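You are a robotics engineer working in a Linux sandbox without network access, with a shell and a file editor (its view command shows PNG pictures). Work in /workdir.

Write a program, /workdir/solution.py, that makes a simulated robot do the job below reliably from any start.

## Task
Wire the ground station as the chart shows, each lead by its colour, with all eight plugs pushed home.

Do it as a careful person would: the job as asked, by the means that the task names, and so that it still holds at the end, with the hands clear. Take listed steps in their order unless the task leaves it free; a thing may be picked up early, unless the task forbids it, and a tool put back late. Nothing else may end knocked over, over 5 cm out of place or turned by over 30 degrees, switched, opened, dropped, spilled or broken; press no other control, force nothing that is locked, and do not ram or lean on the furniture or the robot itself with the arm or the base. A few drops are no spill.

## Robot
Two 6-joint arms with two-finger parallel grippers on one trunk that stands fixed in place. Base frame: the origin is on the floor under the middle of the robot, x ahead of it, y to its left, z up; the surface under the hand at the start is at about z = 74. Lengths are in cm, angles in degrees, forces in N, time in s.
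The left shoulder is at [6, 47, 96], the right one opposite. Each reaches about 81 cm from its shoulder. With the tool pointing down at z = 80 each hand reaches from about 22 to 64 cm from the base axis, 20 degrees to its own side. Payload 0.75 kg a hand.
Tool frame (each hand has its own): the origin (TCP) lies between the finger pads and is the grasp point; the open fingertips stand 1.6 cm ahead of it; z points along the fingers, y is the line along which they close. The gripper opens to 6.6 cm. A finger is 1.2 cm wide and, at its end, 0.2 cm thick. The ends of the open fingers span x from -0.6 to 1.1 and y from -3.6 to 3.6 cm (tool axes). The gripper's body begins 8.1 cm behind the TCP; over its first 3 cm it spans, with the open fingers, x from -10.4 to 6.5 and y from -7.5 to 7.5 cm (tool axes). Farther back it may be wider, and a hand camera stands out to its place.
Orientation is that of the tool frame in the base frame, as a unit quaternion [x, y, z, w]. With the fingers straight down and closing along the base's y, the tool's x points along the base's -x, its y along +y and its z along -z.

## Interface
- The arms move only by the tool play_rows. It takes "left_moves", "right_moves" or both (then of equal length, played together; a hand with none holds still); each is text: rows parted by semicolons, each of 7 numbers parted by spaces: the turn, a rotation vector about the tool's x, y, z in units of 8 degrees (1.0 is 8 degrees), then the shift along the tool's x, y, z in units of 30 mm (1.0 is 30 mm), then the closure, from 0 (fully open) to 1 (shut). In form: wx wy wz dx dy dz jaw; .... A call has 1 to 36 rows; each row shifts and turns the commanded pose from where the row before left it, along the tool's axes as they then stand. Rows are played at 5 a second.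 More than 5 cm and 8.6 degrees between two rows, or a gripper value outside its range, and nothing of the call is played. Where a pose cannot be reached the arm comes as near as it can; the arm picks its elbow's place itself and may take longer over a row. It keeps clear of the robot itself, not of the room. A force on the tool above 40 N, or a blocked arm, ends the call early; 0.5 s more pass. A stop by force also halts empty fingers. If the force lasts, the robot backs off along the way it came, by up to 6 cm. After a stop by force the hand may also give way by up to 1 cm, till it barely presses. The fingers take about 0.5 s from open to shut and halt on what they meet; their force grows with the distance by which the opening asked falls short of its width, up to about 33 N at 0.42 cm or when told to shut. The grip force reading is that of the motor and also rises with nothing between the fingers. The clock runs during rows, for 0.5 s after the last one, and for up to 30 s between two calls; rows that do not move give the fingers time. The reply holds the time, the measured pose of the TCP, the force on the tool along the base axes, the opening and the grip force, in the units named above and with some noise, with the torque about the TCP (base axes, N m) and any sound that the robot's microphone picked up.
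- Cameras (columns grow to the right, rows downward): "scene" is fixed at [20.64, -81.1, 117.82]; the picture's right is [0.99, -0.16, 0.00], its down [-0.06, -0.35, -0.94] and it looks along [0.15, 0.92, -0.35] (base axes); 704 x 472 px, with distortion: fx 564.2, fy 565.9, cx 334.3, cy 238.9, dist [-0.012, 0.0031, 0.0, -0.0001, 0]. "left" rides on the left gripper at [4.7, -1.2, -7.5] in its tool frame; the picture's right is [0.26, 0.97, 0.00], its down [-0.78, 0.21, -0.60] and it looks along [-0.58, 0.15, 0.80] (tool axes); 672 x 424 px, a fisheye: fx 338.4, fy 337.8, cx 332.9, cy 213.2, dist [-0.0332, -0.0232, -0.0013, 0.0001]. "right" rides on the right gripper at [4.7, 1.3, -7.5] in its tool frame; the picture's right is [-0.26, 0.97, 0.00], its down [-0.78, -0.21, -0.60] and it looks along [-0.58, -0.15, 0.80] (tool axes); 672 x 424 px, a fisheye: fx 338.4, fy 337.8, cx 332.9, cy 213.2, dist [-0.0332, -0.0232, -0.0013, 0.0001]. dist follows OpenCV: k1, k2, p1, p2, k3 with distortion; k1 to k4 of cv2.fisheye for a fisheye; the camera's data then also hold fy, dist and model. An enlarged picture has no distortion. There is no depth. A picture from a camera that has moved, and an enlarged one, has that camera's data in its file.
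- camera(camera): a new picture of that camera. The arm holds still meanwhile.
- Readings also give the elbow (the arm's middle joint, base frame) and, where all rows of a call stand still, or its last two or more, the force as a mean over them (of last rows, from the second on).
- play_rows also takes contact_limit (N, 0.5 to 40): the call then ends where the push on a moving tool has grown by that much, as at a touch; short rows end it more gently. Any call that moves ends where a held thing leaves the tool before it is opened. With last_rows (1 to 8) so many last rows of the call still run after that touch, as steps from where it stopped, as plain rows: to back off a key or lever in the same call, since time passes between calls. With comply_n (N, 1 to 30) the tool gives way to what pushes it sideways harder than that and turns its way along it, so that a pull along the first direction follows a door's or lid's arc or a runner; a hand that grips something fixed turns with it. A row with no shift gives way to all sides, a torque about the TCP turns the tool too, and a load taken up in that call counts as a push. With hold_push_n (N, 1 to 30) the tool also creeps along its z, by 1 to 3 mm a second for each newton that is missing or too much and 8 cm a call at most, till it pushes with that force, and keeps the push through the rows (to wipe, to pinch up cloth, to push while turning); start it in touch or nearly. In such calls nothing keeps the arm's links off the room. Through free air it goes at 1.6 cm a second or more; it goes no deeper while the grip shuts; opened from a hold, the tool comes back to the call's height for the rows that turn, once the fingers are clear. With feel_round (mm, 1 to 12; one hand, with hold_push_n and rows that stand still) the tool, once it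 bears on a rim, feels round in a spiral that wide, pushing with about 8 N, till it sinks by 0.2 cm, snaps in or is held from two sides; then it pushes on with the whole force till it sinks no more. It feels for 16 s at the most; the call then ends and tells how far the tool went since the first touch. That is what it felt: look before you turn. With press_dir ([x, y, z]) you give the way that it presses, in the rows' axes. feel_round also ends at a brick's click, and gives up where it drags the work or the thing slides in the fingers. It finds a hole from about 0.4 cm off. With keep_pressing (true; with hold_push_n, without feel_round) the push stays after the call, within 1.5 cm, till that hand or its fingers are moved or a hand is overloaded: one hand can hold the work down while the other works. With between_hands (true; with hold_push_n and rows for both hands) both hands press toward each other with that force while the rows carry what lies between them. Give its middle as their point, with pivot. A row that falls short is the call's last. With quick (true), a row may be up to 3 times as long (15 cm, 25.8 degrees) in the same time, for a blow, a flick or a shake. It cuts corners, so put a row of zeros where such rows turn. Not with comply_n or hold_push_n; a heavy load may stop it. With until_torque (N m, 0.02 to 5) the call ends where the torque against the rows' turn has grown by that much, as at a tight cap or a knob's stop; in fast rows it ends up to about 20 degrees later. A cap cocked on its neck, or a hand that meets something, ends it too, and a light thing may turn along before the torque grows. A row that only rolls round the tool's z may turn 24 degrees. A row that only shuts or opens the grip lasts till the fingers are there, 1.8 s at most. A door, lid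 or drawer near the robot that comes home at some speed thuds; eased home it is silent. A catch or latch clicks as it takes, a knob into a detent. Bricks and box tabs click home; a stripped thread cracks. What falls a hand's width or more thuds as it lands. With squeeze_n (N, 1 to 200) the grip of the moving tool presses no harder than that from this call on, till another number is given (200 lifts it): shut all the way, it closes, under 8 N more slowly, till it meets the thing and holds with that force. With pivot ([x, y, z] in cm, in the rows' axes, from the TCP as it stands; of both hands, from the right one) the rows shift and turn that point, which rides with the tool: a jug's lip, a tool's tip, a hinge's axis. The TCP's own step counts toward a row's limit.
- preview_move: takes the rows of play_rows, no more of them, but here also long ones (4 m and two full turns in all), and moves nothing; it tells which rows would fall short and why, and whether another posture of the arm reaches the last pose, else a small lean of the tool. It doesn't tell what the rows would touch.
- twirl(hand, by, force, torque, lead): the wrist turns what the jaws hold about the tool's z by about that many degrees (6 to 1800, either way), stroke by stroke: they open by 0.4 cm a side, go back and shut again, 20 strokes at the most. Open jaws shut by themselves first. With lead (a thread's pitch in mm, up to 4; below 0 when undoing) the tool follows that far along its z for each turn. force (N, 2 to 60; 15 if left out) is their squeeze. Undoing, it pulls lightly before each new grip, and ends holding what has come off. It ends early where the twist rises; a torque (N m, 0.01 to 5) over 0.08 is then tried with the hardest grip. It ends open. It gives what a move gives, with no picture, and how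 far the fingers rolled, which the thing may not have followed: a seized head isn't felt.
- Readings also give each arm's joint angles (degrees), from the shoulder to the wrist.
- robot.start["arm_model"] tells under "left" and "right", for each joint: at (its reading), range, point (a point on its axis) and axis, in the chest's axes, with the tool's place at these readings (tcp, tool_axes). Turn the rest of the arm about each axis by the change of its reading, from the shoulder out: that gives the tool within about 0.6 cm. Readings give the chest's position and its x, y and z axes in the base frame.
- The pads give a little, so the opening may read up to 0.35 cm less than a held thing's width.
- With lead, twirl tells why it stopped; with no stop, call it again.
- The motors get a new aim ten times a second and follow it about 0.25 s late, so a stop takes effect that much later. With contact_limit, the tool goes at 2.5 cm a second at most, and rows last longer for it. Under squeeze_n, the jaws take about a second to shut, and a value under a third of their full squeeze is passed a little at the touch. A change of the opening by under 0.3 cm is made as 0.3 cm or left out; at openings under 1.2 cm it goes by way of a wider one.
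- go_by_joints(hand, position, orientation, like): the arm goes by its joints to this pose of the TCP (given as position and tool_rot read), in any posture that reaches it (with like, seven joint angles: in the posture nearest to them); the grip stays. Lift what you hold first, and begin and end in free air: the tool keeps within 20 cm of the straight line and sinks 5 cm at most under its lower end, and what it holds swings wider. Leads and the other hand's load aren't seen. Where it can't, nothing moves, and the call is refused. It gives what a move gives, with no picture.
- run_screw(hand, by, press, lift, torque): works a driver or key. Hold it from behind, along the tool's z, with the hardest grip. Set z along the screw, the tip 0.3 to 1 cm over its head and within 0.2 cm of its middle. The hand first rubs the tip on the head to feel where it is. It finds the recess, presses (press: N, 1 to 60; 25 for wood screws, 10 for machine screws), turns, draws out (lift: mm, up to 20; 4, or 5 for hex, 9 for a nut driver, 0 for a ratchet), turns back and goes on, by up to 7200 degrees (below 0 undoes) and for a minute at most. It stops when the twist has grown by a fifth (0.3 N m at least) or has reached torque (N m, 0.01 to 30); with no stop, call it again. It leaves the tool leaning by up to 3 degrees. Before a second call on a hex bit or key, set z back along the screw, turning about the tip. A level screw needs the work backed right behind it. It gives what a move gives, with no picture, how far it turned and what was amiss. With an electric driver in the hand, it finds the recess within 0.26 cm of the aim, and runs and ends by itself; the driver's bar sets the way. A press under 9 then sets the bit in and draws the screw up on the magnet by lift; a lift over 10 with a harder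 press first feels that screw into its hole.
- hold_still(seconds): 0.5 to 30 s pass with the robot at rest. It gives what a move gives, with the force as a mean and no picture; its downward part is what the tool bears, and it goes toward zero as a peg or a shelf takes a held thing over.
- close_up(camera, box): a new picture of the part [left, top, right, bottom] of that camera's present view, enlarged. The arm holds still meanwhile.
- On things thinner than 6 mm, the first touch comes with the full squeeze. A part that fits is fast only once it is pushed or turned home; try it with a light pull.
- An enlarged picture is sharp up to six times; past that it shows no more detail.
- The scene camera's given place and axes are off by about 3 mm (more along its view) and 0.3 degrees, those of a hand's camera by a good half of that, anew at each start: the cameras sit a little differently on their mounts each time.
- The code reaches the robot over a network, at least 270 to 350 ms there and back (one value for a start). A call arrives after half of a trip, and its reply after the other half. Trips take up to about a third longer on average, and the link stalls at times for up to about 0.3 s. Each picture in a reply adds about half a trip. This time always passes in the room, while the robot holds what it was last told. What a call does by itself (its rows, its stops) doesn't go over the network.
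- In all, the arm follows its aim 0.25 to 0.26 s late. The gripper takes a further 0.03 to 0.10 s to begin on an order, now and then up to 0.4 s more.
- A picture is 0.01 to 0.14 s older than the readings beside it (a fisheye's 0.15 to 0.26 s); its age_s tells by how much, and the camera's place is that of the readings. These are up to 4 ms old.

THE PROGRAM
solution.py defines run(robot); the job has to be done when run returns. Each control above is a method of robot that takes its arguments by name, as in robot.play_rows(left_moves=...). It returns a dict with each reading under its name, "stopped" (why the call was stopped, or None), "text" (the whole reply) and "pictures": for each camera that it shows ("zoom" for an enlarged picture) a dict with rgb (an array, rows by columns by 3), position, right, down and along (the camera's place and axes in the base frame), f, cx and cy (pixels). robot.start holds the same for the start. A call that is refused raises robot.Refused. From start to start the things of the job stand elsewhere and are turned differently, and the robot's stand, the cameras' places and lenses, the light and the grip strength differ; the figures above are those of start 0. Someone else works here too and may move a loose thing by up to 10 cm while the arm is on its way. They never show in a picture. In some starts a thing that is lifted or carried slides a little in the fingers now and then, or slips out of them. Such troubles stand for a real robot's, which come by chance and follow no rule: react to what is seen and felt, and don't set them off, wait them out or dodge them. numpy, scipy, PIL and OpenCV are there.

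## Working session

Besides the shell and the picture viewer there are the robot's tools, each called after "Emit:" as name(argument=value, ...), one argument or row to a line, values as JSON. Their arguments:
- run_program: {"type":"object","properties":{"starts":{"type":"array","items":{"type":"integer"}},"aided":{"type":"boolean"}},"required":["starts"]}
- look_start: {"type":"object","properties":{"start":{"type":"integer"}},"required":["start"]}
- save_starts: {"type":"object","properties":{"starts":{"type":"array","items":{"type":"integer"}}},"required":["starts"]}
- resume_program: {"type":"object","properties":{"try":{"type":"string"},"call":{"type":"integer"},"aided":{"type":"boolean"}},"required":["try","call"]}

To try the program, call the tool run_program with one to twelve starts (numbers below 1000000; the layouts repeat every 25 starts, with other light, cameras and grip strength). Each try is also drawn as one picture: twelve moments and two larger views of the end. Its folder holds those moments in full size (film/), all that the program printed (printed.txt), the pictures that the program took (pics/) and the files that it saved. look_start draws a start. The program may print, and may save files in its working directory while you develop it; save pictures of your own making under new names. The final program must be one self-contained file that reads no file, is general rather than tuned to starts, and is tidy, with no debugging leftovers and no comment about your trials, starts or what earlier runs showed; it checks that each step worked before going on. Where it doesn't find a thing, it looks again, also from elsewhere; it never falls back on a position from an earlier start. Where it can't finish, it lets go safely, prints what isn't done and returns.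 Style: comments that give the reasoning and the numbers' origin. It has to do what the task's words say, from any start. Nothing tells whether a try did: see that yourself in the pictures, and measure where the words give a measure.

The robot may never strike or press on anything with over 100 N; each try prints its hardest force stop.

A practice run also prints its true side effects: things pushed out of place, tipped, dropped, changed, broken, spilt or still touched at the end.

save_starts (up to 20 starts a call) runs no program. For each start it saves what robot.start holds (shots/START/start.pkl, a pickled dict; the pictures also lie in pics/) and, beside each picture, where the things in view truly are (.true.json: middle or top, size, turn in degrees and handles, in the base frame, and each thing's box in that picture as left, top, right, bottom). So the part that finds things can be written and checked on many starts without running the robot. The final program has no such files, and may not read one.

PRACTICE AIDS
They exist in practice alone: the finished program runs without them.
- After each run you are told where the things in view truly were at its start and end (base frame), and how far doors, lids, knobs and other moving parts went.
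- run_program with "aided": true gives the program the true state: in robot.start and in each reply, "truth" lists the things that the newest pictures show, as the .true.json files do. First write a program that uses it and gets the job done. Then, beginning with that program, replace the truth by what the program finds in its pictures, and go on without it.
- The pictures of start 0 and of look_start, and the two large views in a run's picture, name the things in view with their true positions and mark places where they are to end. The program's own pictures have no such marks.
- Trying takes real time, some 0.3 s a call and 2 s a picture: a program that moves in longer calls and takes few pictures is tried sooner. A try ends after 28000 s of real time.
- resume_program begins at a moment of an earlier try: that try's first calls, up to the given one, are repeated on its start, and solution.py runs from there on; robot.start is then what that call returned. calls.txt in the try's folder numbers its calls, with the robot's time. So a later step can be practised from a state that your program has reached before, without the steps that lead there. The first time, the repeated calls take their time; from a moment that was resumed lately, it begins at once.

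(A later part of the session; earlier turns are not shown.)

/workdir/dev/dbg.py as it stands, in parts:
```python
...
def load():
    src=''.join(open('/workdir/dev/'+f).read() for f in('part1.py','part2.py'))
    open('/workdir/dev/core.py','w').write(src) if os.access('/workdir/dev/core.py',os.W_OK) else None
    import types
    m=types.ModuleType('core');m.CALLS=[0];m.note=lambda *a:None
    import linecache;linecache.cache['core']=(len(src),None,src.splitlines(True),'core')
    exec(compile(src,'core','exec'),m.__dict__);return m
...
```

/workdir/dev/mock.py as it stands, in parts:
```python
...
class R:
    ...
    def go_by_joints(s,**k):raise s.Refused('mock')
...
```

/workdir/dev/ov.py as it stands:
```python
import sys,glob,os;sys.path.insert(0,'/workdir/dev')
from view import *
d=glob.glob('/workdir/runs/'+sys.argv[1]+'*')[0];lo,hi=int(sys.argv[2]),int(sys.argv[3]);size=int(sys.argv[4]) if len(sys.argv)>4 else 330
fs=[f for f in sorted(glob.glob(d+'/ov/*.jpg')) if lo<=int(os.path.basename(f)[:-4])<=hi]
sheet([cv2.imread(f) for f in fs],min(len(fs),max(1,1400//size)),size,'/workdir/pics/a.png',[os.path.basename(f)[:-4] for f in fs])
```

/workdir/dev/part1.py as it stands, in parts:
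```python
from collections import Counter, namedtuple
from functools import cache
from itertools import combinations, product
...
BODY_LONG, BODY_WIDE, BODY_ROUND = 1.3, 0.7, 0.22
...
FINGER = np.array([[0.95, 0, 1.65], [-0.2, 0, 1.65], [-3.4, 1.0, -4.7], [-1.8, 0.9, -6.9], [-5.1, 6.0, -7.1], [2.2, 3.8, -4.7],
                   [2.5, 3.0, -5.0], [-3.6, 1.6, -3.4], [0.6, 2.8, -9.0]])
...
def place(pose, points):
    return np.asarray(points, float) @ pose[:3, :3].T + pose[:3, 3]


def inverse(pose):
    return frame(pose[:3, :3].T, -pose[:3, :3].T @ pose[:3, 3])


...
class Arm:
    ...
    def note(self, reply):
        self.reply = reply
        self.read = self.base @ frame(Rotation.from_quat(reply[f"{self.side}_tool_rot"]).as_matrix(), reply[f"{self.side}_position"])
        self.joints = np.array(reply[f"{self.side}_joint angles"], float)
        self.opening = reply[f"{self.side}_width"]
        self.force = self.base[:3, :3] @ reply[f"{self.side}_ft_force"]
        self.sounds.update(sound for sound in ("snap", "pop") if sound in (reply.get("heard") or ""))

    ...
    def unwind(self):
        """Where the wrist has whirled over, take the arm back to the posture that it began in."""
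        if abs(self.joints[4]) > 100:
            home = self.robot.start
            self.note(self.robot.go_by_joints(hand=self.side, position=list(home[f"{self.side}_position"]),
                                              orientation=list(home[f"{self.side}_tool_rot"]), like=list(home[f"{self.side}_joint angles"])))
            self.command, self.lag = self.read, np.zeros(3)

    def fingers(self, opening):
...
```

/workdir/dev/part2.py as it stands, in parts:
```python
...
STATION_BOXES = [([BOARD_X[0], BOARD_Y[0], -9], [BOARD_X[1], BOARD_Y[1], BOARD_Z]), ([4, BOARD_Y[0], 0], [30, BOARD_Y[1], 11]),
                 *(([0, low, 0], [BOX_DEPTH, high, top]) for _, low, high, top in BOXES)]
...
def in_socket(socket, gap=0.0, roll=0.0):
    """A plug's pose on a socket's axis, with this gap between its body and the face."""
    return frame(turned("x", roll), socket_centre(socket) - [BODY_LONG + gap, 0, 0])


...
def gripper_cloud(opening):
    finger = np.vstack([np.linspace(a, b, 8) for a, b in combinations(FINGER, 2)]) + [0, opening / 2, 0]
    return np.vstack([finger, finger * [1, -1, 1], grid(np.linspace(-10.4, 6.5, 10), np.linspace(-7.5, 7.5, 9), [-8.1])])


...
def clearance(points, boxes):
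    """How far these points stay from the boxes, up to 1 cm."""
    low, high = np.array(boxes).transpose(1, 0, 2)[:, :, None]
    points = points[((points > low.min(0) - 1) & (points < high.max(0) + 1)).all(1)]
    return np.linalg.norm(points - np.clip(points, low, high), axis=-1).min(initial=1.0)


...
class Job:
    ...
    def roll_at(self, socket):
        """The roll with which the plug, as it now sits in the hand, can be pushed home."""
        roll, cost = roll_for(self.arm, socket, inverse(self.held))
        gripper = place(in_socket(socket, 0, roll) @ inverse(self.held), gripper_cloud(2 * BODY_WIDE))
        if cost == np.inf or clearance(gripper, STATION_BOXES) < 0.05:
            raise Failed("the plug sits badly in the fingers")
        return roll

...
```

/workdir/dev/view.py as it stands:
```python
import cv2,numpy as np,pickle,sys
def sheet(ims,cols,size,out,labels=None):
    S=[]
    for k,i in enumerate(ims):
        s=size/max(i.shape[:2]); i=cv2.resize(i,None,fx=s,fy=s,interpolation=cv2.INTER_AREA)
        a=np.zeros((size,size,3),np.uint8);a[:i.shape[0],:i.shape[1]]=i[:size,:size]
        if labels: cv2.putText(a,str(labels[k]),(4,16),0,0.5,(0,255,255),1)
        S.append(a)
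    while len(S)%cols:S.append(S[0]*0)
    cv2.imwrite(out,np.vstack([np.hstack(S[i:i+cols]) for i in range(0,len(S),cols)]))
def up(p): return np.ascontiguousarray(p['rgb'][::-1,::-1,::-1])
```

```bash
cd /workdir/dev; python - <<'E'
s=open('part2.py').read()
s=s.replace('''        gripper = place(in_socket(socket, 0, roll) @ inverse(self.held), gripper_cloud(2 * BODY_WIDE))
        if cost == np.inf or clearance(gripper, STATION_BOXES) < 0.05:''','''        leading_edge = place(in_socket(socket, 0, roll) @ inverse(self.held), np.linspace(FINGER[1], FINGER[2], 20))
        if cost == np.inf or clearance(leading_edge, STATION_BOXES) < 0.05:''')
open('part2.py','w').write(s)
s=open('part1.py').read()
s=s.replace('''            self.note(self.robot.go_by_joints(hand=self.side, position=list(home[f"{self.side}_position"]),
                                              orientation=list(home[f"{self.side}_tool_rot"]), like=list(home[f"{self.side}_joint angles"])))
            self.command, self.lag = self.read, np.zeros(3)
''','''            note("UNWIND")
            with suppress(self.robot.Refused):
                self.note(self.robot.go_by_joints(hand=self.side, position=list(home[f"{self.side}_position"]),
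                                                  orientation=list(home[f"{self.side}_tool_rot"]), like=list(home[f"{self.side}_joint angles"])))
                self.command, self.lag = self.read, np.zeros(3)
''').replace("from functools import cache","from contextlib import suppress\nfrom functools import cache")
open('part1.py','w').write(s)
E
(timeout 500 python mock.py 1 0 14 > /tmp/m1.txt 2>&1 &  timeout 500 python mock.py 3 0.07 6 > /tmp/m2.txt 2>&1; wait); cat /tmp/m1.txt /tmp/m2.txt
```

```text
[3] ===== black [-8.95 14.96] left 15 [-21.   3.]
[17] ===== red [-6.39  7.55] left 25 POWER OUT B
[42] ===== red [-9.62  1.17] left 25 RECEIVER DC IN
[65] ===== yellow [ -8.68 -11.04] right 25 [-21.  -6.]
[80] ===== white [ -8.11 -19.54] right 15 MONITOR AV IN
[106] ===== white [ -4.94 -25.96] right 15 RECORDER AV OUT
[129] ===== yellow [-21.  -6.] right 25 RECORDER AV IN
[154] ===== yellow [-6.84 -4.05] left 25 RECEIVER AV OUT
[179] ===== black [-21.   3.] left 25 MONITOR DC IN
[215] ===== black [-7.12 21.85] left 15 POWER OUT A
[262] END 8
[420] FAILED a cord runs over the plug
[423] ===== red RECEIVER DC IN right 25 [-13.  12.]
[431] FAILED mock stop
[462] ===== black [-21.   6.] right 15 MONITOR DC IN
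[486] ===== red [-6.75  8.36] left 35 RECEIVER DC IN
[536] END 8
```

Emit:
run_program(
  starts=[0,1,3,7,11,14,18,21],
)

```text
start 0: the program ran to its end; ended at 674 s after 351 calls; force stops 0; side effects: none; picture: runs/017_start0/film.png
truly, at the start (base frame, cm): power lead middle [30.9, -4.9, 74.3]; power plug middle [40.1, 2.8, 74.7], turned -68.0 degrees; power plug middle [42.8, -3.8, 74.7], turned -68.0 degrees; power lead middle [34.1, 20.7, 74.3]; power plug middle [45.6, 24.3, 74.7], turned -90.0 degrees; power plug middle [45.5, 17.1, 74.7], turned -90.0 degrees; video lead middle [34.8, -17.4, 74.3]; video plug middle [45.4, -11.1, 74.7], turned -76.0 degrees; video plug middle [47.1, -18.1, 74.7], turned -76.0 degrees; video lead middle [27.2, -22.3, 74.4]; video plug middle [39.5, -22.4, 74.7], turned -107.0 degrees; video plug middle [37.4, -29.3, 74.7], turned -107.0 degrees; propeller carton middle [42.0, 36.0, 74.9], turned -6.0 degrees; wiring chart middle [72.3, 5.7, 87.3], turned -84.0 degrees
truly, at the end (base frame, cm): power lead middle [38.1, 7.4, 76.2]; power plug middle [49.3, 11.6, 78.4], turned -90.0 degrees; power plug middle [49.3, 4.2, 78.4], turned -90.0 degrees; power lead middle [39.7, 4.1, 77.0]; power plug middle [49.3, 16.4, 78.4], turned -91.0 degrees; power plug middle [49.3, -8.6, 78.4], turned -90.0 degrees; video lead middle [39.2, -11.4, 76.2]; video plug middle [49.5, -0.6, 78.4], turned -90.0 degrees; video plug middle [49.5, -22.2, 78.4], turned -90.0 degrees; video lead middle [38.2, -20.5, 76.2]; video plug middle [49.5, -14.6, 78.4], turned -90.0 degrees; video plug middle [49.5, -27.0, 78.4], turned -90.0 degrees; propeller carton middle [42.0, 36.0, 74.9], turned -6.0 degrees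; brown pizza-style box right front ear middle [32.6, 46.4, 74.1], turned to -0.0 degrees (shut 90.0, open 0.0); brown pizza-style box right side middle [41.8, 46.4, 74.1], turned to 0.0 degrees (shut 90.0, open 0.0); brown pizza-style box wall top middle [30.0, 57.5, 74.1], turned to -0.0 degrees (shut 90.0, open 0.0)
truly, parts that move: brown pizza-style box right front ear turns from 90 (shut) to 0 (open) degrees: -0 at the start, -0 to -0 on the way, -0 at the end; brown pizza-style box right side turns from 90 (shut) to 0 (open) degrees: 0 at the start, 0 to 0 on the way, 0 at the end; brown pizza-style box wall top turns from 90 (shut) to 0 (open) degrees: -0 at the start, -0 to -0 on the way, -0 at the end; brown pizza-style box right back ear turns from 90 (shut) to 0 (open) degrees: 0 at the start, 0 to 0 on the way, 0 at the end

start 1: the program ran to its end; ended at 775 s after 383 calls; force stops 0; side effects: none; picture: runs/017_start1/film.png
truly, at the start (base frame, cm): power lead middle [27.8, 9.8, 74.3]; power plug middle [39.7, 8.0, 74.7], turned -116.0 degrees; power plug middle [36.5, 1.6, 74.7], turned -116.0 degrees; power lead middle [26.9, 21.7, 74.3]; power plug middle [38.9, 22.3, 74.7], turned -105.0 degrees; power plug middle [37.1, 15.4, 74.7], turned -105.0 degrees; video lead middle [27.1, -4.3, 74.3]; video plug middle [39.3, -3.6, 74.7], turned -104.0 degrees; video plug middle [37.5, -10.6, 74.7], turned -104.0 degrees; video lead middle [29.2, -27.5, 74.3]; video plug middle [38.1, -19.1, 74.7], turned -64.0 degrees; video plug middle [41.3, -25.5, 74.7], turned -64.0 degrees; propeller carton middle [37.0, 41.0, 74.9], turned -6.0 degrees; wiring chart middle [66.6, 13.6, 87.3], turned -90.0 degrees
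truly, at the end (base frame, cm): power lead middle [34.1, 10.0, 76.8]; power plug middle [44.2, 16.6, 78.4], turned -90.0 degrees; power plug middle [44.3, 9.2, 78.5], turned -90.0 degrees; power lead middle [34.7, 8.9, 76.7]; power plug middle [44.3, 21.3, 78.4], turned -88.0 degrees; power plug middle [44.3, -3.6, 78.4], turned -91.0 degrees; video lead middle [34.7, -5.9, 77.0]; video plug middle [44.5, -17.2, 78.4], turned -90.0 degrees; video plug middle [44.5, 4.4, 78.4], turned 94.0 degrees; video lead middle [33.2, -15.6, 76.3]; video plug middle [44.5, -9.6, 78.4], turned -90.0 degrees; video plug middle [44.5, -22.0, 78.4], turned -90.0 degrees; propeller carton middle [37.0, 41.0, 74.9], turned -6.0 degrees; brown pizza-style box right side middle [36.8, 51.4, 74.1], turned to 0.0 degrees (shut 90.0, open 0.0); brown pizza-style box right back ear middle [45.9, 51.5, 74.1], turned to 0.0 degrees (shut 90.0, open 0.0); brown pizza-style box middle [36.8, 62.5, 74.1], turned -90.0 degrees
truly, parts that move: brown pizza-style box right front ear turns from 90 (shut) to 0 (open) degrees: -0 at the start, -0 to -0 on the way, -0 at the end; brown pizza-style box right side turns from 90 (shut) to 0 (open) degrees: 0 at the start, 0 to 0 on the way, 0 at the end; brown pizza-style box right back ear turns from 90 (shut) to 0 (open) degrees: 0 at the start, 0 to 0 on the way, 0 at the end

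start 3: the program ran to its end; ended at 859 s after 409 calls; force stops 0; side effects: none; picture: runs/017_start3/film.png
truly, at the start (base frame, cm): power lead middle [33.6, -3.8, 74.3]; power plug middle [43.4, 3.1, 74.7], turned -72.0 degrees; power plug middle [45.6, -3.7, 74.7], turned -72.0 degrees; power lead middle [27.8, 18.2, 74.3]; power plug middle [39.4, 15.0, 74.7], turned -123.0 degrees; power plug middle [35.5, 9.0, 74.7], turned -123.0 degrees; video lead middle [32.4, -13.9, 74.3]; video plug middle [43.7, -9.1, 74.7], turned -84.0 degrees; video plug middle [44.4, -16.3, 74.7], turned -84.0 degrees; video lead middle [25.9, -22.0, 74.3]; video plug middle [38.2, -21.4, 74.7], turned -104.0 degrees; video plug middle [36.4, -28.4, 74.7], turned -104.0 degrees; propeller carton middle [42.0, 36.0, 74.9], turned -6.0 degrees
truly, at the end (base frame, cm): power lead middle [38.1, 6.8, 76.2]; power plug middle [49.3, 11.6, 78.4], turned -89.0 degrees; power plug middle [49.2, 4.2, 78.4], turned -90.0 degrees; power lead middle [40.2, 4.8, 76.9]; power plug middle [49.3, 16.4, 78.4], turned -90.0 degrees; power plug middle [49.3, -8.6, 78.4], turned -90.0 degrees; video lead middle [40.5, -11.5, 77.1]; video plug middle [49.5, -22.2, 78.4], turned -90.0 degrees; video plug middle [49.0, -0.7, 78.4], turned -89.0 degrees; video lead middle [38.2, -21.0, 76.1]; video plug middle [49.5, -14.6, 78.4], turned -90.0 degrees; video plug middle [49.5, -27.0, 78.4], turned -90.0 degrees; propeller carton middle [42.0, 36.0, 74.9], turned -6.0 degrees; brown pizza-style box right front ear middle [32.6, 46.4, 74.1], turned to -0.0 degrees (shut 90.0, open 0.0); brown pizza-style box right side middle [41.8, 46.4, 74.1], turned to 0.0 degrees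 (shut 90.0, open 0.0); brown pizza-style box wall top middle [30.0, 57.5, 74.1], turned to -0.0 degrees (shut 90.0, open 0.0)
truly, parts that move: brown pizza-style box right front ear turns from 90 (shut) to 0 (open) degrees: -0 at the start, -0 to -0 on the way, -0 at the end; brown pizza-style box right side turns from 90 (shut) to 0 (open) degrees: 0 at the start, 0 to 0 on the way, 0 at the end; brown pizza-style box wall top turns from 90 (shut) to 0 (open) degrees: -0 at the start, -0 to -0 on the way, -0 at the end; brown pizza-style box right back ear turns from 90 (shut) to 0 (open) degrees: 0 at the start, 0 to 0 on the way, 0 at the end

start 7: the program ran to its end; ended at 1271 s after 618 calls; force stops 1, the hardest at 40 N; side effects: none; picture: runs/017_start7/film.png
truly, at the start (base frame, cm): power lead middle [36.3, -13.4, 74.4]; power plug middle [45.8, -6.1, 74.7], turned -68.0 degrees; power plug middle [47.6, -11.2, 74.7], turned -61.0 degrees; power lead middle [34.5, 7.5, 74.3]; power plug middle [46.4, 5.1, 74.7], turned -118.0 degrees; power plug middle [42.9, -1.2, 74.7], turned -119.0 degrees; video lead middle [39.0, -19.5, 74.4]; video plug middle [52.0, -19.7, 74.7], turned -102.0 degrees; video plug middle [48.2, -26.2, 74.7], turned -102.0 degrees; video lead middle [31.2, -39.4, 74.3]; video plug middle [39.8, -30.7, 74.7], turned -62.0 degrees; video plug middle [43.2, -37.0, 74.7], turned -62.0 degrees; propeller carton middle [47.0, 26.0, 74.9], turned -6.0 degrees
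truly, at the end (base frame, cm): power lead middle [35.8, -7.9, 75.3]; power plug middle [40.5, 6.9, 74.8], turned -54.0 degrees; power plug middle [37.5, -11.1, 75.5], turned -38.0 degrees; power lead middle [44.6, -5.9, 77.2]; power plug middle [54.3, 6.4, 78.4], turned -90.0 degrees; power plug middle [54.2, -18.6, 78.4], turned -90.0 degrees; video lead middle [44.4, -20.2, 76.4]; video plug middle [54.5, -10.6, 78.4], turned -90.0 degrees; video plug middle [54.5, -32.2, 78.4], turned -90.0 degrees; video lead middle [43.2, -31.2, 76.2]; video plug middle [54.5, -24.6, 78.4], turned -90.0 degrees; video plug middle [54.5, -37.0, 78.4], turned -90.0 degrees; brown pizza-style box right front ear middle [37.6, 36.4, 74.1], turned to -0.0 degrees (shut 90.0, open 0.0); brown pizza-style box inner wall middle [32.3, 47.5, 74.1], turned to -0.0 degrees (shut 90.0, open 0.0); brown pizza-style box wall top middle [35.0, 47.5, 74.1], turned to -0.0 degrees (shut 90.0, open 0.0); brown pizza-style box front wall middle [37.8, 47.5, 74.1], turned to -0.0 degrees (shut 90.0, open 0.0)
truly, parts that move: brown pizza-style box right front ear turns from 90 (shut) to 0 (open) degrees: -0 at the start, -0 to -0 on the way, -0 at the end; brown pizza-style box inner wall turns from 90 (shut) to 0 (open) degrees: -0 at the start, -0 to -0 on the way, -0 at the end; brown pizza-style box wall top turns from 90 (shut) to 0 (open) degrees: -0 at the start, -0 to -0 on the way, -0 at the end; brown pizza-style box front wall turns from 90 (shut) to 0 (open) degrees: -0 at the start, -0 to -0 on the way, -0 at the end; brown pizza-style box right side turns from 90 (shut) to 0 (open) degrees: 0 at the start, 0 to 0 on the way, 0 at the end; brown pizza-style box right back ear turns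 from 90 (shut) to 0 (open) degrees: 0 at the start, 0 to 0 on the way, 0 at the end; brown pizza-style box right lid wing turns from 90 (shut) to 0 (open) degrees: 0 at the start, 0 to 0 on the way, 0 at the end

start 11: the program ran to its end; ended at 629 s after 330 calls; force stops 0; side effects: none; picture: runs/017_start11/film.png
truly, at the start (base frame, cm): power lead middle [29.4, 9.3, 74.3]; power plug middle [41.2, 7.3, 74.7], turned -117.0 degrees; power plug middle [38.0, 0.8, 74.7], turned -117.0 degrees; power lead middle [35.7, 19.6, 74.3]; power plug middle [47.8, 18.6, 74.7], turned -112.0 degrees; power plug middle [45.0, 11.9, 74.7], turned -112.0 degrees; video lead middle [29.6, -5.2, 74.3]; video plug middle [41.8, -6.5, 74.7], turned -113.0 degrees; video plug middle [39.0, -13.1, 74.7], turned -113.0 degrees; video lead middle [35.5, -16.3, 74.3]; video plug middle [47.5, -20.0, 74.7], turned -130.0 degrees; video plug middle [42.9, -25.6, 74.7], turned -130.0 degrees; propeller carton middle [42.0, 36.0, 74.9], turned -6.0 degrees
truly, at the end (base frame, cm): power lead middle [39.0, 6.9, 76.3]; power plug middle [49.3, 4.2, 78.4], turned -90.0 degrees; power plug middle [49.3, 11.6, 78.4], turned -91.0 degrees; power lead middle [39.7, 3.9, 76.7]; power plug middle [49.3, 16.4, 78.4], turned -90.0 degrees; power plug middle [49.3, -8.6, 78.4], turned -90.0 degrees; video lead middle [41.2, -11.3, 76.9]; video plug middle [49.5, -22.2, 78.4], turned -90.0 degrees; video plug middle [49.5, -0.6, 78.4], turned -90.0 degrees; video lead middle [38.3, -21.8, 76.1]; video plug middle [49.5, -14.6, 78.4], turned -90.0 degrees; video plug middle [49.5, -27.0, 78.4], turned -90.0 degrees; propeller carton middle [42.0, 36.0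, 74.9], turned -6.0 degrees; brown pizza-style box right front ear middle [32.6, 46.4, 74.1], turned to -0.0 degrees (shut 90.0, open 0.0); brown pizza-style box right side middle [41.8, 46.4, 74.1], turned to 0.0 degrees (shut 90.0, open 0.0); brown pizza-style box front wall middle [32.8, 57.5, 74.1], turned to -0.0 degrees (shut 90.0, open 0.0)
truly, parts that move: brown pizza-style box right front ear turns from 90 (shut) to 0 (open) degrees: -0 at the start, -0 to -0 on the way, -0 at the end; brown pizza-style box right side turns from 90 (shut) to 0 (open) degrees: 0 at the start, 0 to 0 on the way, 0 at the end; brown pizza-style box wall top turns from 90 (shut) to 0 (open) degrees: -0 at the start, -0 to -0 on the way, -0 at the end; brown pizza-style box inner wall turns from 90 (shut) to 0 (open) degrees: -0 at the start, -0 to -0 on the way, -0 at the end; brown pizza-style box right back ear turns from 90 (shut) to 0 (open) degrees: 0 at the start, 0 to 0 on the way, 0 at the end; brown pizza-style box front wall turns from 90 (shut) to 0 (open) degrees: -0 at the start, -0 to -0 on the way, -0 at the end

start 14: the program ran to its end; ended at 735 s after 393 calls; force stops 0; side effects: none; picture: runs/017_start14/film.png
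truly, at the start (base frame, cm): power lead middle [31.8, -7.3, 76.4]; power plug middle [39.5, 0.3, 74.7], turned -79.0 degrees; power plug middle [43.8, -5.2, 74.9], turned 11.0 degrees; power lead middle [29.0, 5.8, 74.3]; power plug middle [38.5, 13.3, 74.7], turned -69.0 degrees; power plug middle [41.0, 6.6, 74.7], turned -69.0 degrees; video lead middle [32.8, -12.9, 74.3]; video plug middle [45.6, -12.0, 74.7], turned -96.0 degrees; video plug middle [42.9, -18.2, 74.7], turned -101.0 degrees; video lead middle [29.4, -29.6, 74.3]; video plug middle [40.8, -24.8, 74.7], turned -84.0 degrees; video plug middle [41.5, -32.0, 74.7], turned -84.0 degrees; propeller carton middle [42.0, 31.0, 74.9], turned -6.0 degrees
truly, at the end (base frame, cm): power lead middle [38.0, 2.1, 76.9]; power plug middle [49.3, 6.6, 78.4], turned 3.0 degrees; power plug middle [49.3, -0.8, 78.4], turned -90.0 degrees; power lead middle [39.8, -1.1, 76.3]; power plug middle [49.3, 11.4, 78.4], turned -90.0 degrees; power plug middle [49.3, -13.6, 78.4], turned -90.0 degrees; video lead middle [39.2, -16.5, 76.3]; video plug middle [49.5, -5.6, 78.4], turned -90.0 degrees; video plug middle [49.5, -27.2, 78.4], turned -90.0 degrees; video lead middle [38.2, -26.0, 76.2]; video plug middle [49.5, -19.6, 78.4], turned -90.0 degrees; video plug middle [49.5, -32.0, 78.4], turned -90.0 degrees; brown pizza-style box right front ear middle [32.6, 41.4, 74.1], turned to -0.0 degrees (shut 90.0, open 0.0); propeller carton middle [42.0, 31.0, 74.9], turned -6.0 degrees; brown pizza-style box right side middle [41.8, 41.4, 74.1], turned to 0.0 degrees (shut 90.0, open 0.0); brown pizza-style box wall top middle [30.0, 52.5, 74.1], turned to -0.0 degrees (shut 90.0, open 0.0)
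truly, parts that move: brown pizza-style box right front ear turns from 90 (shut) to 0 (open) degrees: -0 at the start, -0 to -0 on the way, -0 at the end; brown pizza-style box right side turns from 90 (shut) to 0 (open) degrees: 0 at the start, 0 to 0 on the way, 0 at the end; brown pizza-style box wall top turns from 90 (shut) to 0 (open) degrees: -0 at the start, -0 to -0 on the way, -0 at the end; brown pizza-style box right back ear turns from 90 (shut) to 0 (open) degrees: 0 at the start, 0 to 0 on the way, 0 at the end; brown pizza-style box right lid wing turns from 90 (shut) to 0 (open) degrees: 0 at the start, 0 to 0 on the way, 0 at the end

start 18: the program ran to its end; ended at 860 s after 457 calls; force stops 0; side effects: none; picture: runs/017_start18/film.png
truly, at the start (base frame, cm): power lead middle [38.5, -14.9, 74.3]; power plug middle [46.7, -6.2, 74.7], turned -61.0 degrees; power plug middle [50.3, -12.5, 74.7], turned -61.0 degrees; power lead middle [29.2, 0.1, 74.2]; power plug middle [41.2, 0.7, 74.7], turned -104.0 degrees; power plug middle [39.4, -6.2, 74.7], turned -104.0 degrees; video lead middle [38.0, -20.0, 74.5]; video plug middle [50.3, -17.0, 74.7], turned -91.0 degrees; video plug middle [49.2, -24.0, 74.7], turned -88.0 degrees; video lead middle [39.2, -30.7, 74.3]; video plug middle [51.1, -27.7, 74.7], turned -93.0 degrees; video plug middle [50.7, -34.9, 74.7], turned -93.0 degrees; propeller carton middle [47.0, 26.0, 74.9], turned -6.0 degrees; brown pizza-style box right front ear middle [37.6, 36.4, 74.1], turned to -0.0 degrees (shut 90.0, open 0.0); brown pizza-style box right side middle [46.8, 36.4, 74.1], turned to 0.0 degrees (shut 90.0, open 0.0); brown pizza-style box right back ear middle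 [55.9, 36.5, 74.1], turned to 0.0 degrees (shut 90.0, open 0.0)
truly, at the end (base frame, cm): power lead middle [43.2, -3.0, 76.3]; power plug middle [54.3, 1.6, 78.4], turned -90.0 degrees; power plug middle [54.3, -5.8, 78.4], turned -90.0 degrees; power lead middle [44.7, -5.8, 76.9]; power plug middle [54.3, 6.4, 78.4], turned -90.0 degrees; power plug middle [54.3, -18.6, 78.4], turned -90.0 degrees; video lead middle [44.2, -21.5, 76.3]; video plug middle [54.5, -10.6, 78.4], turned -90.0 degrees; video plug middle [54.5, -32.2, 78.4], turned -90.0 degrees; video lead middle [43.2, -30.9, 76.2]; video plug middle [54.5, -24.6, 78.4], turned -90.0 degrees; video plug middle [54.5, -37.0, 78.4], turned -90.0 degrees; brown pizza-style box right front ear middle [37.6, 36.4, 74.1], turned to -0.0 degrees (shut 90.0, open 0.0); brown pizza-style box inner wall middle [32.3, 47.5, 74.1], turned to -0.0 degrees (shut 90.0, open 0.0); brown pizza-style box wall top middle [35.0, 47.5, 74.1], turned to -0.0 degrees (shut 90.0, open 0.0); brown pizza-style box front wall middle [37.8, 47.5, 74.1], turned to -0.0 degrees (shut 90.0, open 0.0)
truly, parts that move: brown pizza-style box right front ear turns from 90 (shut) to 0 (open) degrees: -0 at the start, -0 to -0 on the way, -0 at the end; brown pizza-style box right side turns from 90 (shut) to 0 (open) degrees: 0 at the start, 0 to 0 on the way, 0 at the end; brown pizza-style box right back ear turns from 90 (shut) to 0 (open) degrees: 0 at the start, 0 to 0 on the way, 0 at the end; brown pizza-style box inner wall turns from 90 (shut) to 0 (open) degrees: -0 at the start, -0 to -0 on the way, -0 at the end; brown pizza-style box wall top turns from 90 (shut) to 0 (open) degrees: -0 at the start, -0 to -0 on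 the way, -0 at the end; brown pizza-style box front wall turns from 90 (shut) to 0 (open) degrees: -0 at the start, -0 to -0 on the way, -0 at the end; brown pizza-style box right lid wing turns from 90 (shut) to 0 (open) degrees: 0 at the start, 0 to 0 on the way, 0 at the end

start 21: the program ran to its end; ended at 1043 s after 516 calls; force stops 0; side effects: none; picture: runs/017_start21/film.png
truly, at the start (base frame, cm): power lead middle [30.2, 5.2, 74.4]; power plug middle [42.7, 8.4, 74.7], turned -93.0 degrees; power plug middle [40.5, 2.5, 74.7], turned -80.0 degrees; power lead middle [27.5, 13.6, 74.3]; power plug middle [37.8, 19.8, 74.7], turned -76.0 degrees; power plug middle [39.5, 12.8, 74.7], turned -76.0 degrees; video lead middle [31.8, -3.5, 74.4]; video plug middle [43.4, -5.1, 74.7], turned -116.0 degrees; video plug middle [41.2, -12.0, 74.7], turned -118.0 degrees; video lead middle [34.0, -26.1, 74.3]; video plug middle [44.2, -19.2, 74.7], turned -73.0 degrees; video plug middle [46.3, -26.1, 74.7], turned -73.0 degrees; propeller carton middle [42.0, 36.0, 74.9], turned -6.0 degrees
truly, at the end (base frame, cm): power lead middle [38.2, 8.7, 76.1]; power plug middle [49.3, 11.6, 78.4], turned -90.0 degrees; power plug middle [49.3, 4.2, 78.4], turned -90.0 degrees; power lead middle [39.8, 3.8, 76.7]; power plug middle [49.2, 16.4, 78.4], turned -90.0 degrees; power plug middle [49.3, -8.6, 78.4], turned -90.0 degrees; video lead middle [39.1, -11.7, 76.6]; video plug middle [49.5, -0.6, 78.4], turned -90.0 degrees; video lead middle [38.2, -21.0, 76.2]; video plug middle [49.5, -27.0, 78.4], turned -90.0 degrees; propeller carton middle [42.0, 36.0, 74.9], turned -6.0 degrees; brown pizza-style box right front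 ear middle [32.6, 46.4, 74.1], turned to -0.0 degrees (shut 90.0, open 0.0); brown pizza-style box right side middle [41.8, 46.4, 74.1], turned to 0.0 degrees (shut 90.0, open 0.0); brown pizza-style box wall top middle [30.0, 57.5, 74.1], turned to -0.0 degrees (shut 90.0, open 0.0); brown pizza-style box front wall middle [32.8, 57.5, 74.1], turned to -0.0 degrees (shut 90.0, open 0.0); brown pizza-style box inner wall middle [27.3, 57.5, 74.1], turned to -0.0 degrees (shut 90.0, open 0.0)
truly, parts that move: brown pizza-style box right front ear turns from 90 (shut) to 0 (open) degrees: -0 at the start, -0 to -0 on the way, -0 at the end; brown pizza-style box right side turns from 90 (shut) to 0 (open) degrees: 0 at the start, 0 to 0 on the way, 0 at the end; brown pizza-style box wall top turns from 90 (shut) to 0 (open) degrees: -0 at the start, -0 to -0 on the way, -0 at the end; brown pizza-style box inner wall turns from 90 (shut) to 0 (open) degrees: -0 at the start, -0 to -0 on the way, -0 at the end; brown pizza-style box right back ear turns from 90 (shut) to 0 (open) degrees: 0 at the start, 0 to 0 on the way, 0 at the end; brown pizza-style box front wall turns from 90 (shut) to 0 (open) degrees: -0 at the start, -0 to -0 on the way, -0 at the end; brown pizza-style box right lid wing turns from 90 (shut) to 0 (open) degrees: 0 at the start, 0 to 0 on the way, 0 at the end
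```

```bash
cd /workdir; cat > dev/lg.sh <<'E'
#!/bin/bash
# short story of a run
grep -E "=====|FAILED|RETRY|SNAG|END|Error|thud|pop|UNWIND|gap .* (0\.[1-9][0-9]* |[1-9][0-9.]* |[-0-9.]* 0\.[0-3])" /workdir/runs/$1/log.txt | sed -E 's/\(the readings.*//; s/  +/ /g' | cut -c1-${2:-130}
E
chmod +x dev/lg.sh; for s in 3 7 21; do echo "--- $s"; dev/lg.sh 017_start$s; done; for s in 0 1 11 14 18; do echo "--- $s"; dev/lg.sh 017_start$s | grep -v =====; done
```

```text
--- 3
[10] ===== black [-14.9 14.3] left 25 [-21. 0.]
[24] ===== black [-11.1 19.4] left 25 POWER OUT A
[57] ===== red [-7.3 8.5] left 25 POWER OUT B
[90] ===== red [-4.9 1.5] right 25 RECEIVER DC IN
[122] ===== black [-17.8 4.4] left 25 [-21. 1.5]
[137] ===== black [-19.6 0.2] right 25 [-17. 4.5]
[152] ===== yellow [ -6.4 -10.9] right 25 [-17. -1.5]
[166] ===== white [-14.4 -22.9] right 15 RECORDER AV OUT
[201] ===== white [-11.1 -14.8] right 15 MONITOR AV IN
[231] ===== yellow [-7.5 -4.1] right 25 RECORDER AV IN
[265] ===== yellow [-14.2 -1.2] right 25 RECEIVER AV OUT
[291] RETRY
[301] FAILED stopped in row 5 (right hand): the arm was blocked; the commanded pose is now the measured one
[311] FAILED AGAIN stopped in row 5 (right hand): the arm was blocked; the commanded pose is now the measured one
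[321] FAILED AGAIN stopped in row 5 (right hand): the arm was blocked; the commanded pose is now the measured one
[338] ===== black [-15.9 4.4] right 25 MONITOR DC IN
[409] END 7
--- 7
[15] ===== yellow [ -7.6 -10.8] right 25 [-11. -6.]
[29] ===== black [-9.2 20.2] left 25 POWER OUT A
[61] ===== black [-12.6 14. ] right 25 [-19. 3.]
[76] ===== red [-9.8 9.1] right 25 POWER OUT B
[109] ===== red [-7.7 3.8] right 25 RECEIVER DC IN
[139] ===== yellow [-4.8 -4. ] right 25 [-17. -3.]
[141] FAILED the plug is not where it was seen
[141] ===== white [-12.5 -21.5] right 15 RECORDER AV OUT
[175] ===== white [-15.7 -15.1] right 15 [-19. -12.]
[189] ===== white [-17.7 -10.8] right 15 [-21. -7.5]
[203] ===== yellow [-9. -6.4] right 25 RECORDER AV IN
[239] ===== white [-20.1 -6.4] right 15 MONITOR AV IN
[270] ===== black [-14.7 1.2] right 25 [-21. -1.5]
[274] SNAG RECEIVER DC IN 1.3399999999999999 0.0
[274] FAILED a cord runs over the plug
[277] ===== red RECEIVER DC IN right 25 [-9. 9.]
[294] TEXT heard: pop
[302] ===== red [-6.4 9.3] right 25 RECEIVER DC IN
[314] FAILED the plug sits badly in the fingers
[333] ===== black [-15. 2.] right 15 [-9. 10.5]
[338] SNAG MONITOR AV IN 0.56 0.0
[338] FAILED a cord runs over the plug
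[341] ===== white MONITOR AV IN right 15 [-9. -3.]
[358] TEXT heard: pop
[375] ===== white [-9. -3.5] right 25 MONITOR AV IN
[408] ===== black [-15. 2.] right 35 [-11. 9.]
[412] SNAG POWER OUT B 0.8 0.0
[412] FAILED a cord runs over the plug
[415] ===== red POWER OUT B right 25 [-21. 22.5]
[431] FAILED stopped in row 4 (right hand): the arm was blocked; the commanded pose is now the measured one
[436] TEXT heard: pop
[459] ===== black [-15.2 2.2] left 35 [-9. 16.5]
[474] ===== yellow [-6.9 17.3] right 25 RECEIVER AV OUT
[503] FAILED stopped in row 4 (right hand): the force on the tool passed its limit at 40 N 
[522] ===== yellow [-16.1 0.9] right 15 [-15. -3.]
[528] FAILED the fingers did not close on the plug alone
[531] ===== black [-9. 7.6] right 25 [-13. 13.5]
[545] ===== yellow [-16. 1.2] right 15 RECEIVER AV OUT
[578] ===== black [-12.5 12.9] right 25 MONITOR DC IN
[606] ===== red [-18.2 3.6] right 15 RECEIVER DC IN
[608] FAILED the plug is not where it was seen
[608] ===== red [-18.1 4.4] right 35 RECEIVER DC IN
[610] FAILED the plug is not where it was seen
[610] ===== red [-17.7 4.3] right 25 RECEIVER DC IN
[612] FAILED the plug is not where it was seen
[612] ===== red [-17.8 4.5] right 15 RECEIVER DC IN
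[614] FAILED the plug is not where it was seen
[614] ===== red [-17.8 4.1] right 15 RECEIVER DC IN
[616] FAILED the plug is not where it was seen
[618] END 6
--- 21
[16] ===== white [ -4.4 -20.9] right 15 RECORDER AV OUT
[52] ===== yellow [-9.7 -6.5] right 25 [-19. -6.]
[66] ===== white [ -6.6 -14.1] right 25 MONITOR AV IN
[99] ===== yellow [-18.6 -5.9] right 25 RECORDER AV IN
[132] ===== black [-10.8 17.9] left 25 [-19. 6.]
[147] ===== red [-7.9 13.6] left 25 POWER OUT B
[181] ===== red [-9.8 2.7] left 25 RECEIVER DC IN
[186] FAILED stopped in row 9 (left hand): the force on the tool changed by as much as was asked; the commanded pose now lies on t
[189] ===== red [-9.8 2.6] left 35 RECEIVER DC IN
[194] FAILED stopped in row 9 (left hand): the force on the tool changed by as much as was asked; the commanded pose now lies on t
[197] ===== red [-9.7 2.6] right 25 RECEIVER DC IN
[228] ===== yellow [-6.7 0.8] left 25 RECEIVER AV OUT
[231] FAILED the plug is not where it was seen
[234] ===== yellow [-7.6 13.3] right 35 RECEIVER AV OUT
[245] FAILED the plug sits badly in the fingers
[253] ===== yellow [-9.1 0.3] right 25 RECEIVER AV OUT
[283] ===== black [-12.6 24.6] left 25 POWER OUT A
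[317] ===== black [-13.8 7.2] left 25 MONITOR DC IN
[321] SNAG RECEIVER DC IN 0.46 0.6
[321] FAILED a cord runs over the plug
[324] ===== red RECEIVER DC IN right 25 [-21. 4.5]
[341] FAILED stopped in row 4 (right hand): the arm was blocked; the commanded pose is now the measured one
[351] FAILED AGAIN stopped in row 4 (right hand): the arm was blocked; the commanded pose is now the measured one
[355] TEXT heard: pop
[377] gap POWER OUT A 0.12 0.69
[386] ===== black [-13.4 7.5] left 25 MONITOR DC IN
[399] FAILED the plug sits badly in the fingers
[408] ===== black [-18.4 10.3] left 25 MONITOR DC IN
[418] FAILED the plug sits badly in the fingers
[426] ===== black [-13.1 10.6] right 35 MONITOR DC IN
[457] ===== red [-18.6 3.9] left 15 RECEIVER DC IN
[516] END 8
--- 0
[14] FAILED the plug sits badly in the fingers
[182] FAILED the plug sits badly in the fingers
[261] FAILED the plug is not where it was seen
[351] END 8
--- 1
[154] FAILED the fingers did not close on the plug alone
[210] FAILED the plug is not where it was seen
[378] gap POWER OUT B 0.15 1.0
[383] END 8
--- 11
[27] RETRY
[185] RETRY
[330] END 8
--- 14
[105] RETRY
[327] gap POWER OUT B 0.21 0.92
[344] TEXT heard: pop
[376] gap RECEIVER DC IN 0.11 1.0
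[393] END 8
--- 18
[10] FAILED the plug is not where it was seen
[12] FAILED the plug is not where it was seen
[105] FAILED stopped in row 3 (right hand): the arm was blocked; the commanded pose is now the measured one
[158] SNAG POWER OUT A 0.32000000000000006 0.7300000000000001
[158] FAILED a cord runs over the plug
[179] TEXT heard: pop
[457] END 8
```

```bash
cd /workdir; sed -n '/^\[265\]/,/^\[322\]/p' runs/017_start3/log.txt | sed -E 's/  +/ /g' | cut -c1-150; rm -f pics/a.png; python dev/ov.py 017_start3 265 337 340
```

```text
[265] orient ok [79. 0.99 49. 1. ] [ 0.01 -0.01 0. -0.03 -0.03 -0.01] 0.1 sd [0.08 0.05 0.08 0.12 0.14 0.11]
[265] loose yellow(-14,-1,75:0.69) black(-16,4,-3:1.13)
[265] order 5.2 yellow -1 ('RECEIVER AV OUT', np.float64(0.0)) [0. 0.] [0. 0.2]
[265] ===== yellow [-14.2 -1.2] right 25 RECEIVER AV OUT
[267] orient ok [35. 1. 51. 0.91] [-0.01 -0.06 -0.02 -0.09 0.01 0.02] 0.3 sd [0.07 0.04 0.05 0.11 0.18 0.13]
[267] loose yellow(-14,-1,72:1.15) black(-16,4,-3:0.69)
[269] plug [(109, 109), (12, 12), (11, 12)] [ 0.37 0.01 -0.27 -3.14 7.28 0.98]
[270] down [-6.4 -8.4 6.3] [ 0.01 -0. 0.1 ]
[271] width 1.3
[274] orient ok [22. 0.79 87. 0.92] [ 0.03 0.02 -0.04 -0.03 0.03 -0.01] 0.7 sd [0.04 0.02 0.03 0.08 0.16 0.11]
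[275] plug [(70, 109), (10, 10), (4, 4)] [-0.08 0.01 0.02 0.19 -0.03 1.05]
[275] mouth ok [(16, 16), (12, 12), (13, 13)] [-0. 0.02 0.03 0.03 -0.03 0.01] 0.3
[277] plug [(72, 109), (10, 10), (2, 4)] [ 0.02 -0. -0.01 0.09 -0.44 -0.02]
[277] mouth ok [(16, 16), (21, 21), (23, 23)] [-0. -0.01 0.02 -0.01 -0.02 -0.03] 0.3
[277] creep [-0.96 0.12 -0.01] [ -9.8 -13.2 3.1]
[278] creep [-0.8 0.09 0.01] [ -8.8 -12.7 2.2]
[279] creep [-0.59 -0.01 0. ] [-5.6 -6.1 2.2]
[280] creep [-0.41 -0.04 0.01] [-10. -12.5 2.3]
[281] creep [-0.24 0.02 -0.01] [ -8.3 -12.9 2.7]
[282] creep [0.04 0.05 0.04] [ -8.8 -13.5 2.8]
[283] push 2 [ 0.19 -0.02 0.01] [ -9.3 -10.4 2.1] [ 0.2 -0.1 0.1]
[284] push 4 [0.27 0.05 0.02] [-11.2 -12.1 1.6] [-0.1 0.1 0.1]
[285] push 6 [0.43 0.05 0.02] [-6.7 -1.5 1.5] [ 0. -0.1 -0.1]
[286] push 8 [0.76 0.05 0.02] [-14.3 -11.6 0.9] [-0.2 -0.2 -0.1]
[287] push 10 [0.89 0.08 0.01] [-19.7 -13.4 2.7] [-0.5 0. 0.2]
[288] push 12 [0.96 0.13 0.01] [-20. -11. 3.2] [-0.3 0.1 -0.1]
[289] push 14 [1. 0.16 0. ] [-24.9 -13.3 4.6] [-0.3 0.2 -0.1]
[290] push 16 [1.05 0.16 0.01] [-29.9 -18.5 7.3] [-0.3 0.2 -0.1]
[291] RETRY
[292] pull 0 [ 1.05 0.07 -0.01] [-10.5 -13.1 1.9]
[293] pull -3 [ 1.05 0.07 -0.02] [ -6.7 -13.6 3.9]
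[294] pull -6 [ 1.04 0.05 -0.03] [5. 2.6 4.6]
[295] pull -9 [ 1.04 0.02 -0.03] [ -3. -13.1 3.7]
[296] pull -12 [ 1.03 0.01 -0.04] [ -1.6 -17.2 4.4]
[297] pull -15 [ 1.03 -0. -0.05] [ 0.2 -16.5 6. ]
[298] pull -18 [ 1.03 -0.02 -0.08] [ -1.4 -22. 6.5]
[299] pull -21 [ 1.03 -0.05 -0.13] [ -1.9 -25.1 9.2]
[300] pull -24 [ 1.01 -0.08 -0.19] [ 0.1 -26.7 9.4]
[301] TEXT stopped in row 5 (right hand): the arm was blocked; the commanded pose is now the measured one
[301] FAILED stopped in row 5 (right hand): the arm was blocked; the commanded pose is now the measured one
[302] pull 0 [ 0.99 -0.01 -0.2 ] [ 9.5 13.2 1.9]
[303] pull -3 [ 0.99 -0.01 -0.19] [ -8.3 -16.7 -0.4]
[304] pull -6 [ 0.99 -0.04 -0.2 ] [ -2.3 -10.3 0. ]
[305] pull -9 [ 0.99 -0.06 -0.21] [ 1.5 -9.1 1. ]
[306] pull -12 [ 0.98 -0.08 -0.22] [ -2.1 -18.9 1.2]
[307] pull -15 [ 0.98 -0.13 -0.24] [ 5.2 -11.6 1.7]
[308] pull -18 [ 0.97 -0.14 -0.26] [ 4.5 -16.4 2.9]
[309] pull -21 [ 0.97 -0.17 -0.27] [ 4.8 -17.8 1.8]
[310] pull -24 [ 0.97 -0.17 -0.27] [ 4.1 -22.7 1.6]
[311] TEXT stopped in row 5 (right hand): the arm was blocked; the commanded pose is now the measured one
[311] FAILED AGAIN stopped in row 5 (right hand): the arm was blocked; the commanded pose is now the measured one
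[312] pull 0 [ 0.99 -0.04 -0.27] [ 6.8 11. 0.2]
[313] pull -3 [ 0.99 -0.05 -0.26] [ 0.4 -4.4 0.1]
[314] pull -6 [ 0.99 -0.06 -0.27] [ -3.9 -14.5 -1.3]
[315] pull -9 [ 0.97 -0.09 -0.28] [9.9 2.2 0.6]
[316] pull -12 [ 0.96 -0.13 -0.29] [13.5 3.3 1.6]
[317] pull -15 [ 0.94 -0.15 -0.3 ] [18.7 7.7 2.6]
[318] pull -18 [ 0.94 -0.17 -0.31] [20.3 6.7 2.5]
[319] pull -21 [ 0.94 -0.17 -0.32] [16.6 -0.4 3.4]
[320] pull -24 [ 0.92 -0.2 -0.34] [22.7 4.9 3.5]
[321] TEXT stopped in row 5 (right hand): the arm was blocked; the commanded pose is now the measured one
[321] FAILED AGAIN stopped in row 5 (right hand): the arm was blocked; the commanded pose is now the measured one
[326] orient ok [69. 0.86 48. 0.98] [-0.03 -0. -0.01 -0.03 0.05 0.05] 0.3 sd [0.08 0.05 0.08 0.11 0.14 0.11]
[326] loose black(-16,4,-6:1.15)
[328] orient ok [68. 0.85 44. 0.77] [ 0. -0. -0.01 -0.01 0.02 -0.01] 0.0 sd [0.07 0.05 0.07 0.11 0.14 0.1 ]
[328] loose black(-16,4,-6:0.69) yellow(-1,5,6:0.48)
[330] orient BAD [ 0. 0. 34. 1.] [-0. -0.01 -0. -0.02 -0. -0. ] 0.0 sd [0.08 0.06 0.08 0.12 0.14 0.13]
[330] loose black(-16,4,-3:1.07) yellow(-1,5,6:0.48)
[333] orient BAD [ 0. 0. 27. 0.75] [ 0.03 -0.02 0.03 -0.02 -0.08 0.02] 0.8 sd [0.1 0.08 0.1 0.14 0.19 0.14]
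[333] loose black(-17,5,150:0.69) yellow(-1,5,6:0.48)
[335] orient BAD [ 0. 0. 55. 0.95] [-0.01 -0. -0. -0.01 0.01 0.08] 0.3 sd [0.1 0.09 0.11 0.17 0.2 0.11]
[335] loose black(-17,5,150:0.69) yellow(-1,5,6:0.48)
[338] orient BAD [ 0. 0. 21. 1.] [ 0.02 -0.01 0.01 -0.03 -0.03 -0.04] 0.2 sd [0.08 0.06 0.09 0.14 0.16 0.15]
[338] loose black(-16,4,0:1.03) yellow(-1,5,6:0.48)
[338] order 0.6 black 4 ('MONITOR DC IN', np.float64(0.0)) [0.] [0]
[338] ===== black [-15.9 4.4] right 25 MONITOR DC IN
[340] orient ok [64. 0.8 16. 0.59] [ 0.02 0.01 0.05 0.01 -0.05 -0.02] 0.3 sd [0.08 0.05 0.06 0.14 0.16 0.14]
[340] loose black(-16,4,-6:1.17) yellow(-1,5,6:0.48)
[342] plug [(49, 104), (14, 16), (10, 13)] [ 0.14 0.15 -0.11 6.3 1.87 1.94]
[343] down [-4.7 -9.7 3.7] [-0.02 -0.06 0.14]
[344] width 1.3
[347] orient ok [18. 0.67 71. 0.93] [-0.03 0. -0.05 -0.02 0.02 -0. ] 0.4 sd [0.05 0.02 0.03 0.11 0.16 0.13]
[348] plug [(28, 106), (15, 15), (8, 8)] [ 0.22 -0. -0.11 -0.02 -2.6 -0.73]
[348] plug [(28, 106), (15, 15), (8, 8)] [ 0.24 -0.01 -0.13 0.02 -2.87 -0.73]
[348] mouth ok [(20, 20), (40, 40)] [ 0. 0.02 0.02 0.02 -0.03 0.01] 0.2
[350] plug [(21, 106), (15, 15), (8, 8)] [-0. 0. 0. -0. -0.07 0.04]
[350] plug [(21, 106), (15, 15), (8, 8)] [-0. 0. 0. -0.01 -0.07 0.04]
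[350] mouth ok [(18, 18), (32, 32)] [-0.02 0.03 0.02 0.03 -0.02 0.03] 0.5
[350] creep [-0.81 0.13 -0.06] [-7.9 -8.2 2.1]
[351] creep [-0.64 -0. -0.04] [-5.8 -5.5 2.7]
[352] creep [-0.51 0.02 0.04] [-8.8 -7.4 2.2]
[353] creep [-0.19 -0.06 -0. ] [-6.8 -8.6 3.7]
[354] creep [-0.05 0.02 0.03] [-8.6 -7.8 2.1]
[355] push 2 [ 0.18 -0.01 -0.05] [-4.3 -2.6 1.5] [-0.1 0. 0.3]
[356] push 4 [ 0.25 -0.02 -0.06] [-10.8 -7.7 0.6] [-0.2 0. 0.3]
[357] push 6 [ 0.3 -0.01 -0.07] [-9.8 -3.5 1.3] [ 0.1 -0.1 0.2]
[358] push 8 [ 0.41 -0.01 -0.06] [-15.5 -7.8 2.6] [-0.1 0. 0. ]
[359] push 10 [ 0.53 0.02 -0.06] [-17.3 -7.6 2.8] [-0.1 0. 0.1]
[360] push 12 [ 0.6 0.03 -0.05] [-18.3 -7.4 4.2] [-0.1 0. 0. ]
[361] push 14 [ 0.67 0.04 -0.06] [-23. -10.3 3.7] [-0.2 -0.1 -0.2]
[362] TEXT heard: snap
[362] push 16 [ 1.09 0.04 -0.05] [-19.8 -5.6 1.5] [ 0.1 -0.3 -0.2]
[367] orient ok [34. 0.74 71. 0.95] [ 0.02 -0.03 -0.04 -0.1 0.07 -0.12] 1.1 sd [0.04 0.03 0.04 0.12 0.16 0.1 ]
[368] plug [(61, 106), (17, 17), (1, 18)] [ 0.06 0.03 -0.02 -0.81 -0.77 0.27]
[368] gap MONITOR DC IN -0.06 0.63
[370] orient ok [29. 0.72 44. 0.98] [ 0.02 0.01 0.02 0.06 -0.05 0.01] 0.3 sd [0.09 0.05 0.09 0.13 0.15 0.12]
[370] loose 
[372] orient ok [30. 0.75 40. 0.77] [ 0. 0. 0. -0.01 0. 0.03] 0.1 sd [0.08 0.05 0.09 0.12 0.15 0.11]
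[372] loose yellow(-1,5,6:0.49)
[374] orient ok [29. 0.72 52. 1. ] [ 0. -0. -0.03 -0.02 0.02 -0.01] 0.1 sd [0.09 0.06 0.1 0.13 0.15 0.11]
[374] loose 
[376] orient BAD [ 0. 0. 34. 0.97] [-0. -0. -0. -0.01 0.01 0.01] 0.0 sd [0.08 0.07 0.09 0.13 0.15 0.13]
[376] loose 
[379] orient BAD [ 0. 0. 33. 0.92] [-0. -0.01 0. -0.03 0. -0.02] 0.1 sd [0.11 0.09 0.11 0.17 0.19 0.17]
[379] loose 
[382] orient BAD [ 0. 0. 29. 0.72] [-0.04 -0.03 -0.04 -0.12 0.06 0.05] 0.8 sd [0.09 0.07 0.09 0.15 0.17 0.12]
[382] loose 
[385] orient BAD [ 1. 1. 43. 0.96] [-0.02 -0.01 -0. -0.03 0.03 0.08] 0.3 sd [0.1 0.08 0.12 0.16 0.21 0.11]
[385] loose 
[388] orient BAD [ 0. 0. 30. 1.] [ 0.01 -0.02 0.01 -0.03 -0.02 -0.05] 0.2 sd [0.09 0.07 0.1 0.16 0.16 0.16]
[388] loose 
[391] orient ok [29. 0.72 56. 0.98] [-0.01 -0.01 -0.02 -0.02 0.02 -0.01] 0.1 sd [0.12 0.08 0.12 0.14 0.2 0.15]
[391] loose 
[393] orient BAD [ 0. 0. 21. 1.] [ 0.02 -0.02 0.03 -0.03 -0.03 -0.01] 0.3 sd [0.12 0.08 0.12 0.17 0.2 0.16]
[393] loose 
[396] orient BAD [ 0. 0. 41. 0.98] [-0.01 -0.02 -0.02 -0.06 0.04 -0.02] 0.1 sd [0.1 0.08 0.1 0.15 0.16 0.16]
[396] loose 
[398] orient BAD [ 0. 0. 18. 0.9] [-0. -0.05 -0.02 -0.1 0.02 -0.07] 0.5 sd [0.1 0.08 0.1 0.19 0.18 0.2 ]
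[398] loose 
[400] orient ok [30. 0.75 49. 1. ] [-0. 0.01 0. 0.01 -0.01 0.02] 0.0 sd [0.11 0.07 0.11 0.14 0.16 0.14]
[400] loose 
[403] orient BAD [ 0. 0. 28. 1.] [ 0.01 -0.02 0.02 -0.03 -0.03 -0.03] 0.1 sd [0.12 0.09 0.12 0.17 0.2 0.17]
[403] loose 
[405] orient ok [29. 0.72 48. 1. ] [ 0.02 -0.02 0. -0.05 -0.04 -0.03] 0.2 sd [0.11 0.09 0.12 0.14 0.2 0.15]
[405] loose 
[407] orient BAD [ 0. 0. 39. 1.] [ 0.04 0.01 0. 0.05 -0.04 0.01] 0.3 sd [0.11 0.08 0.11 0.16 0.21 0.12]
[407] loose 
[409] END 7
```

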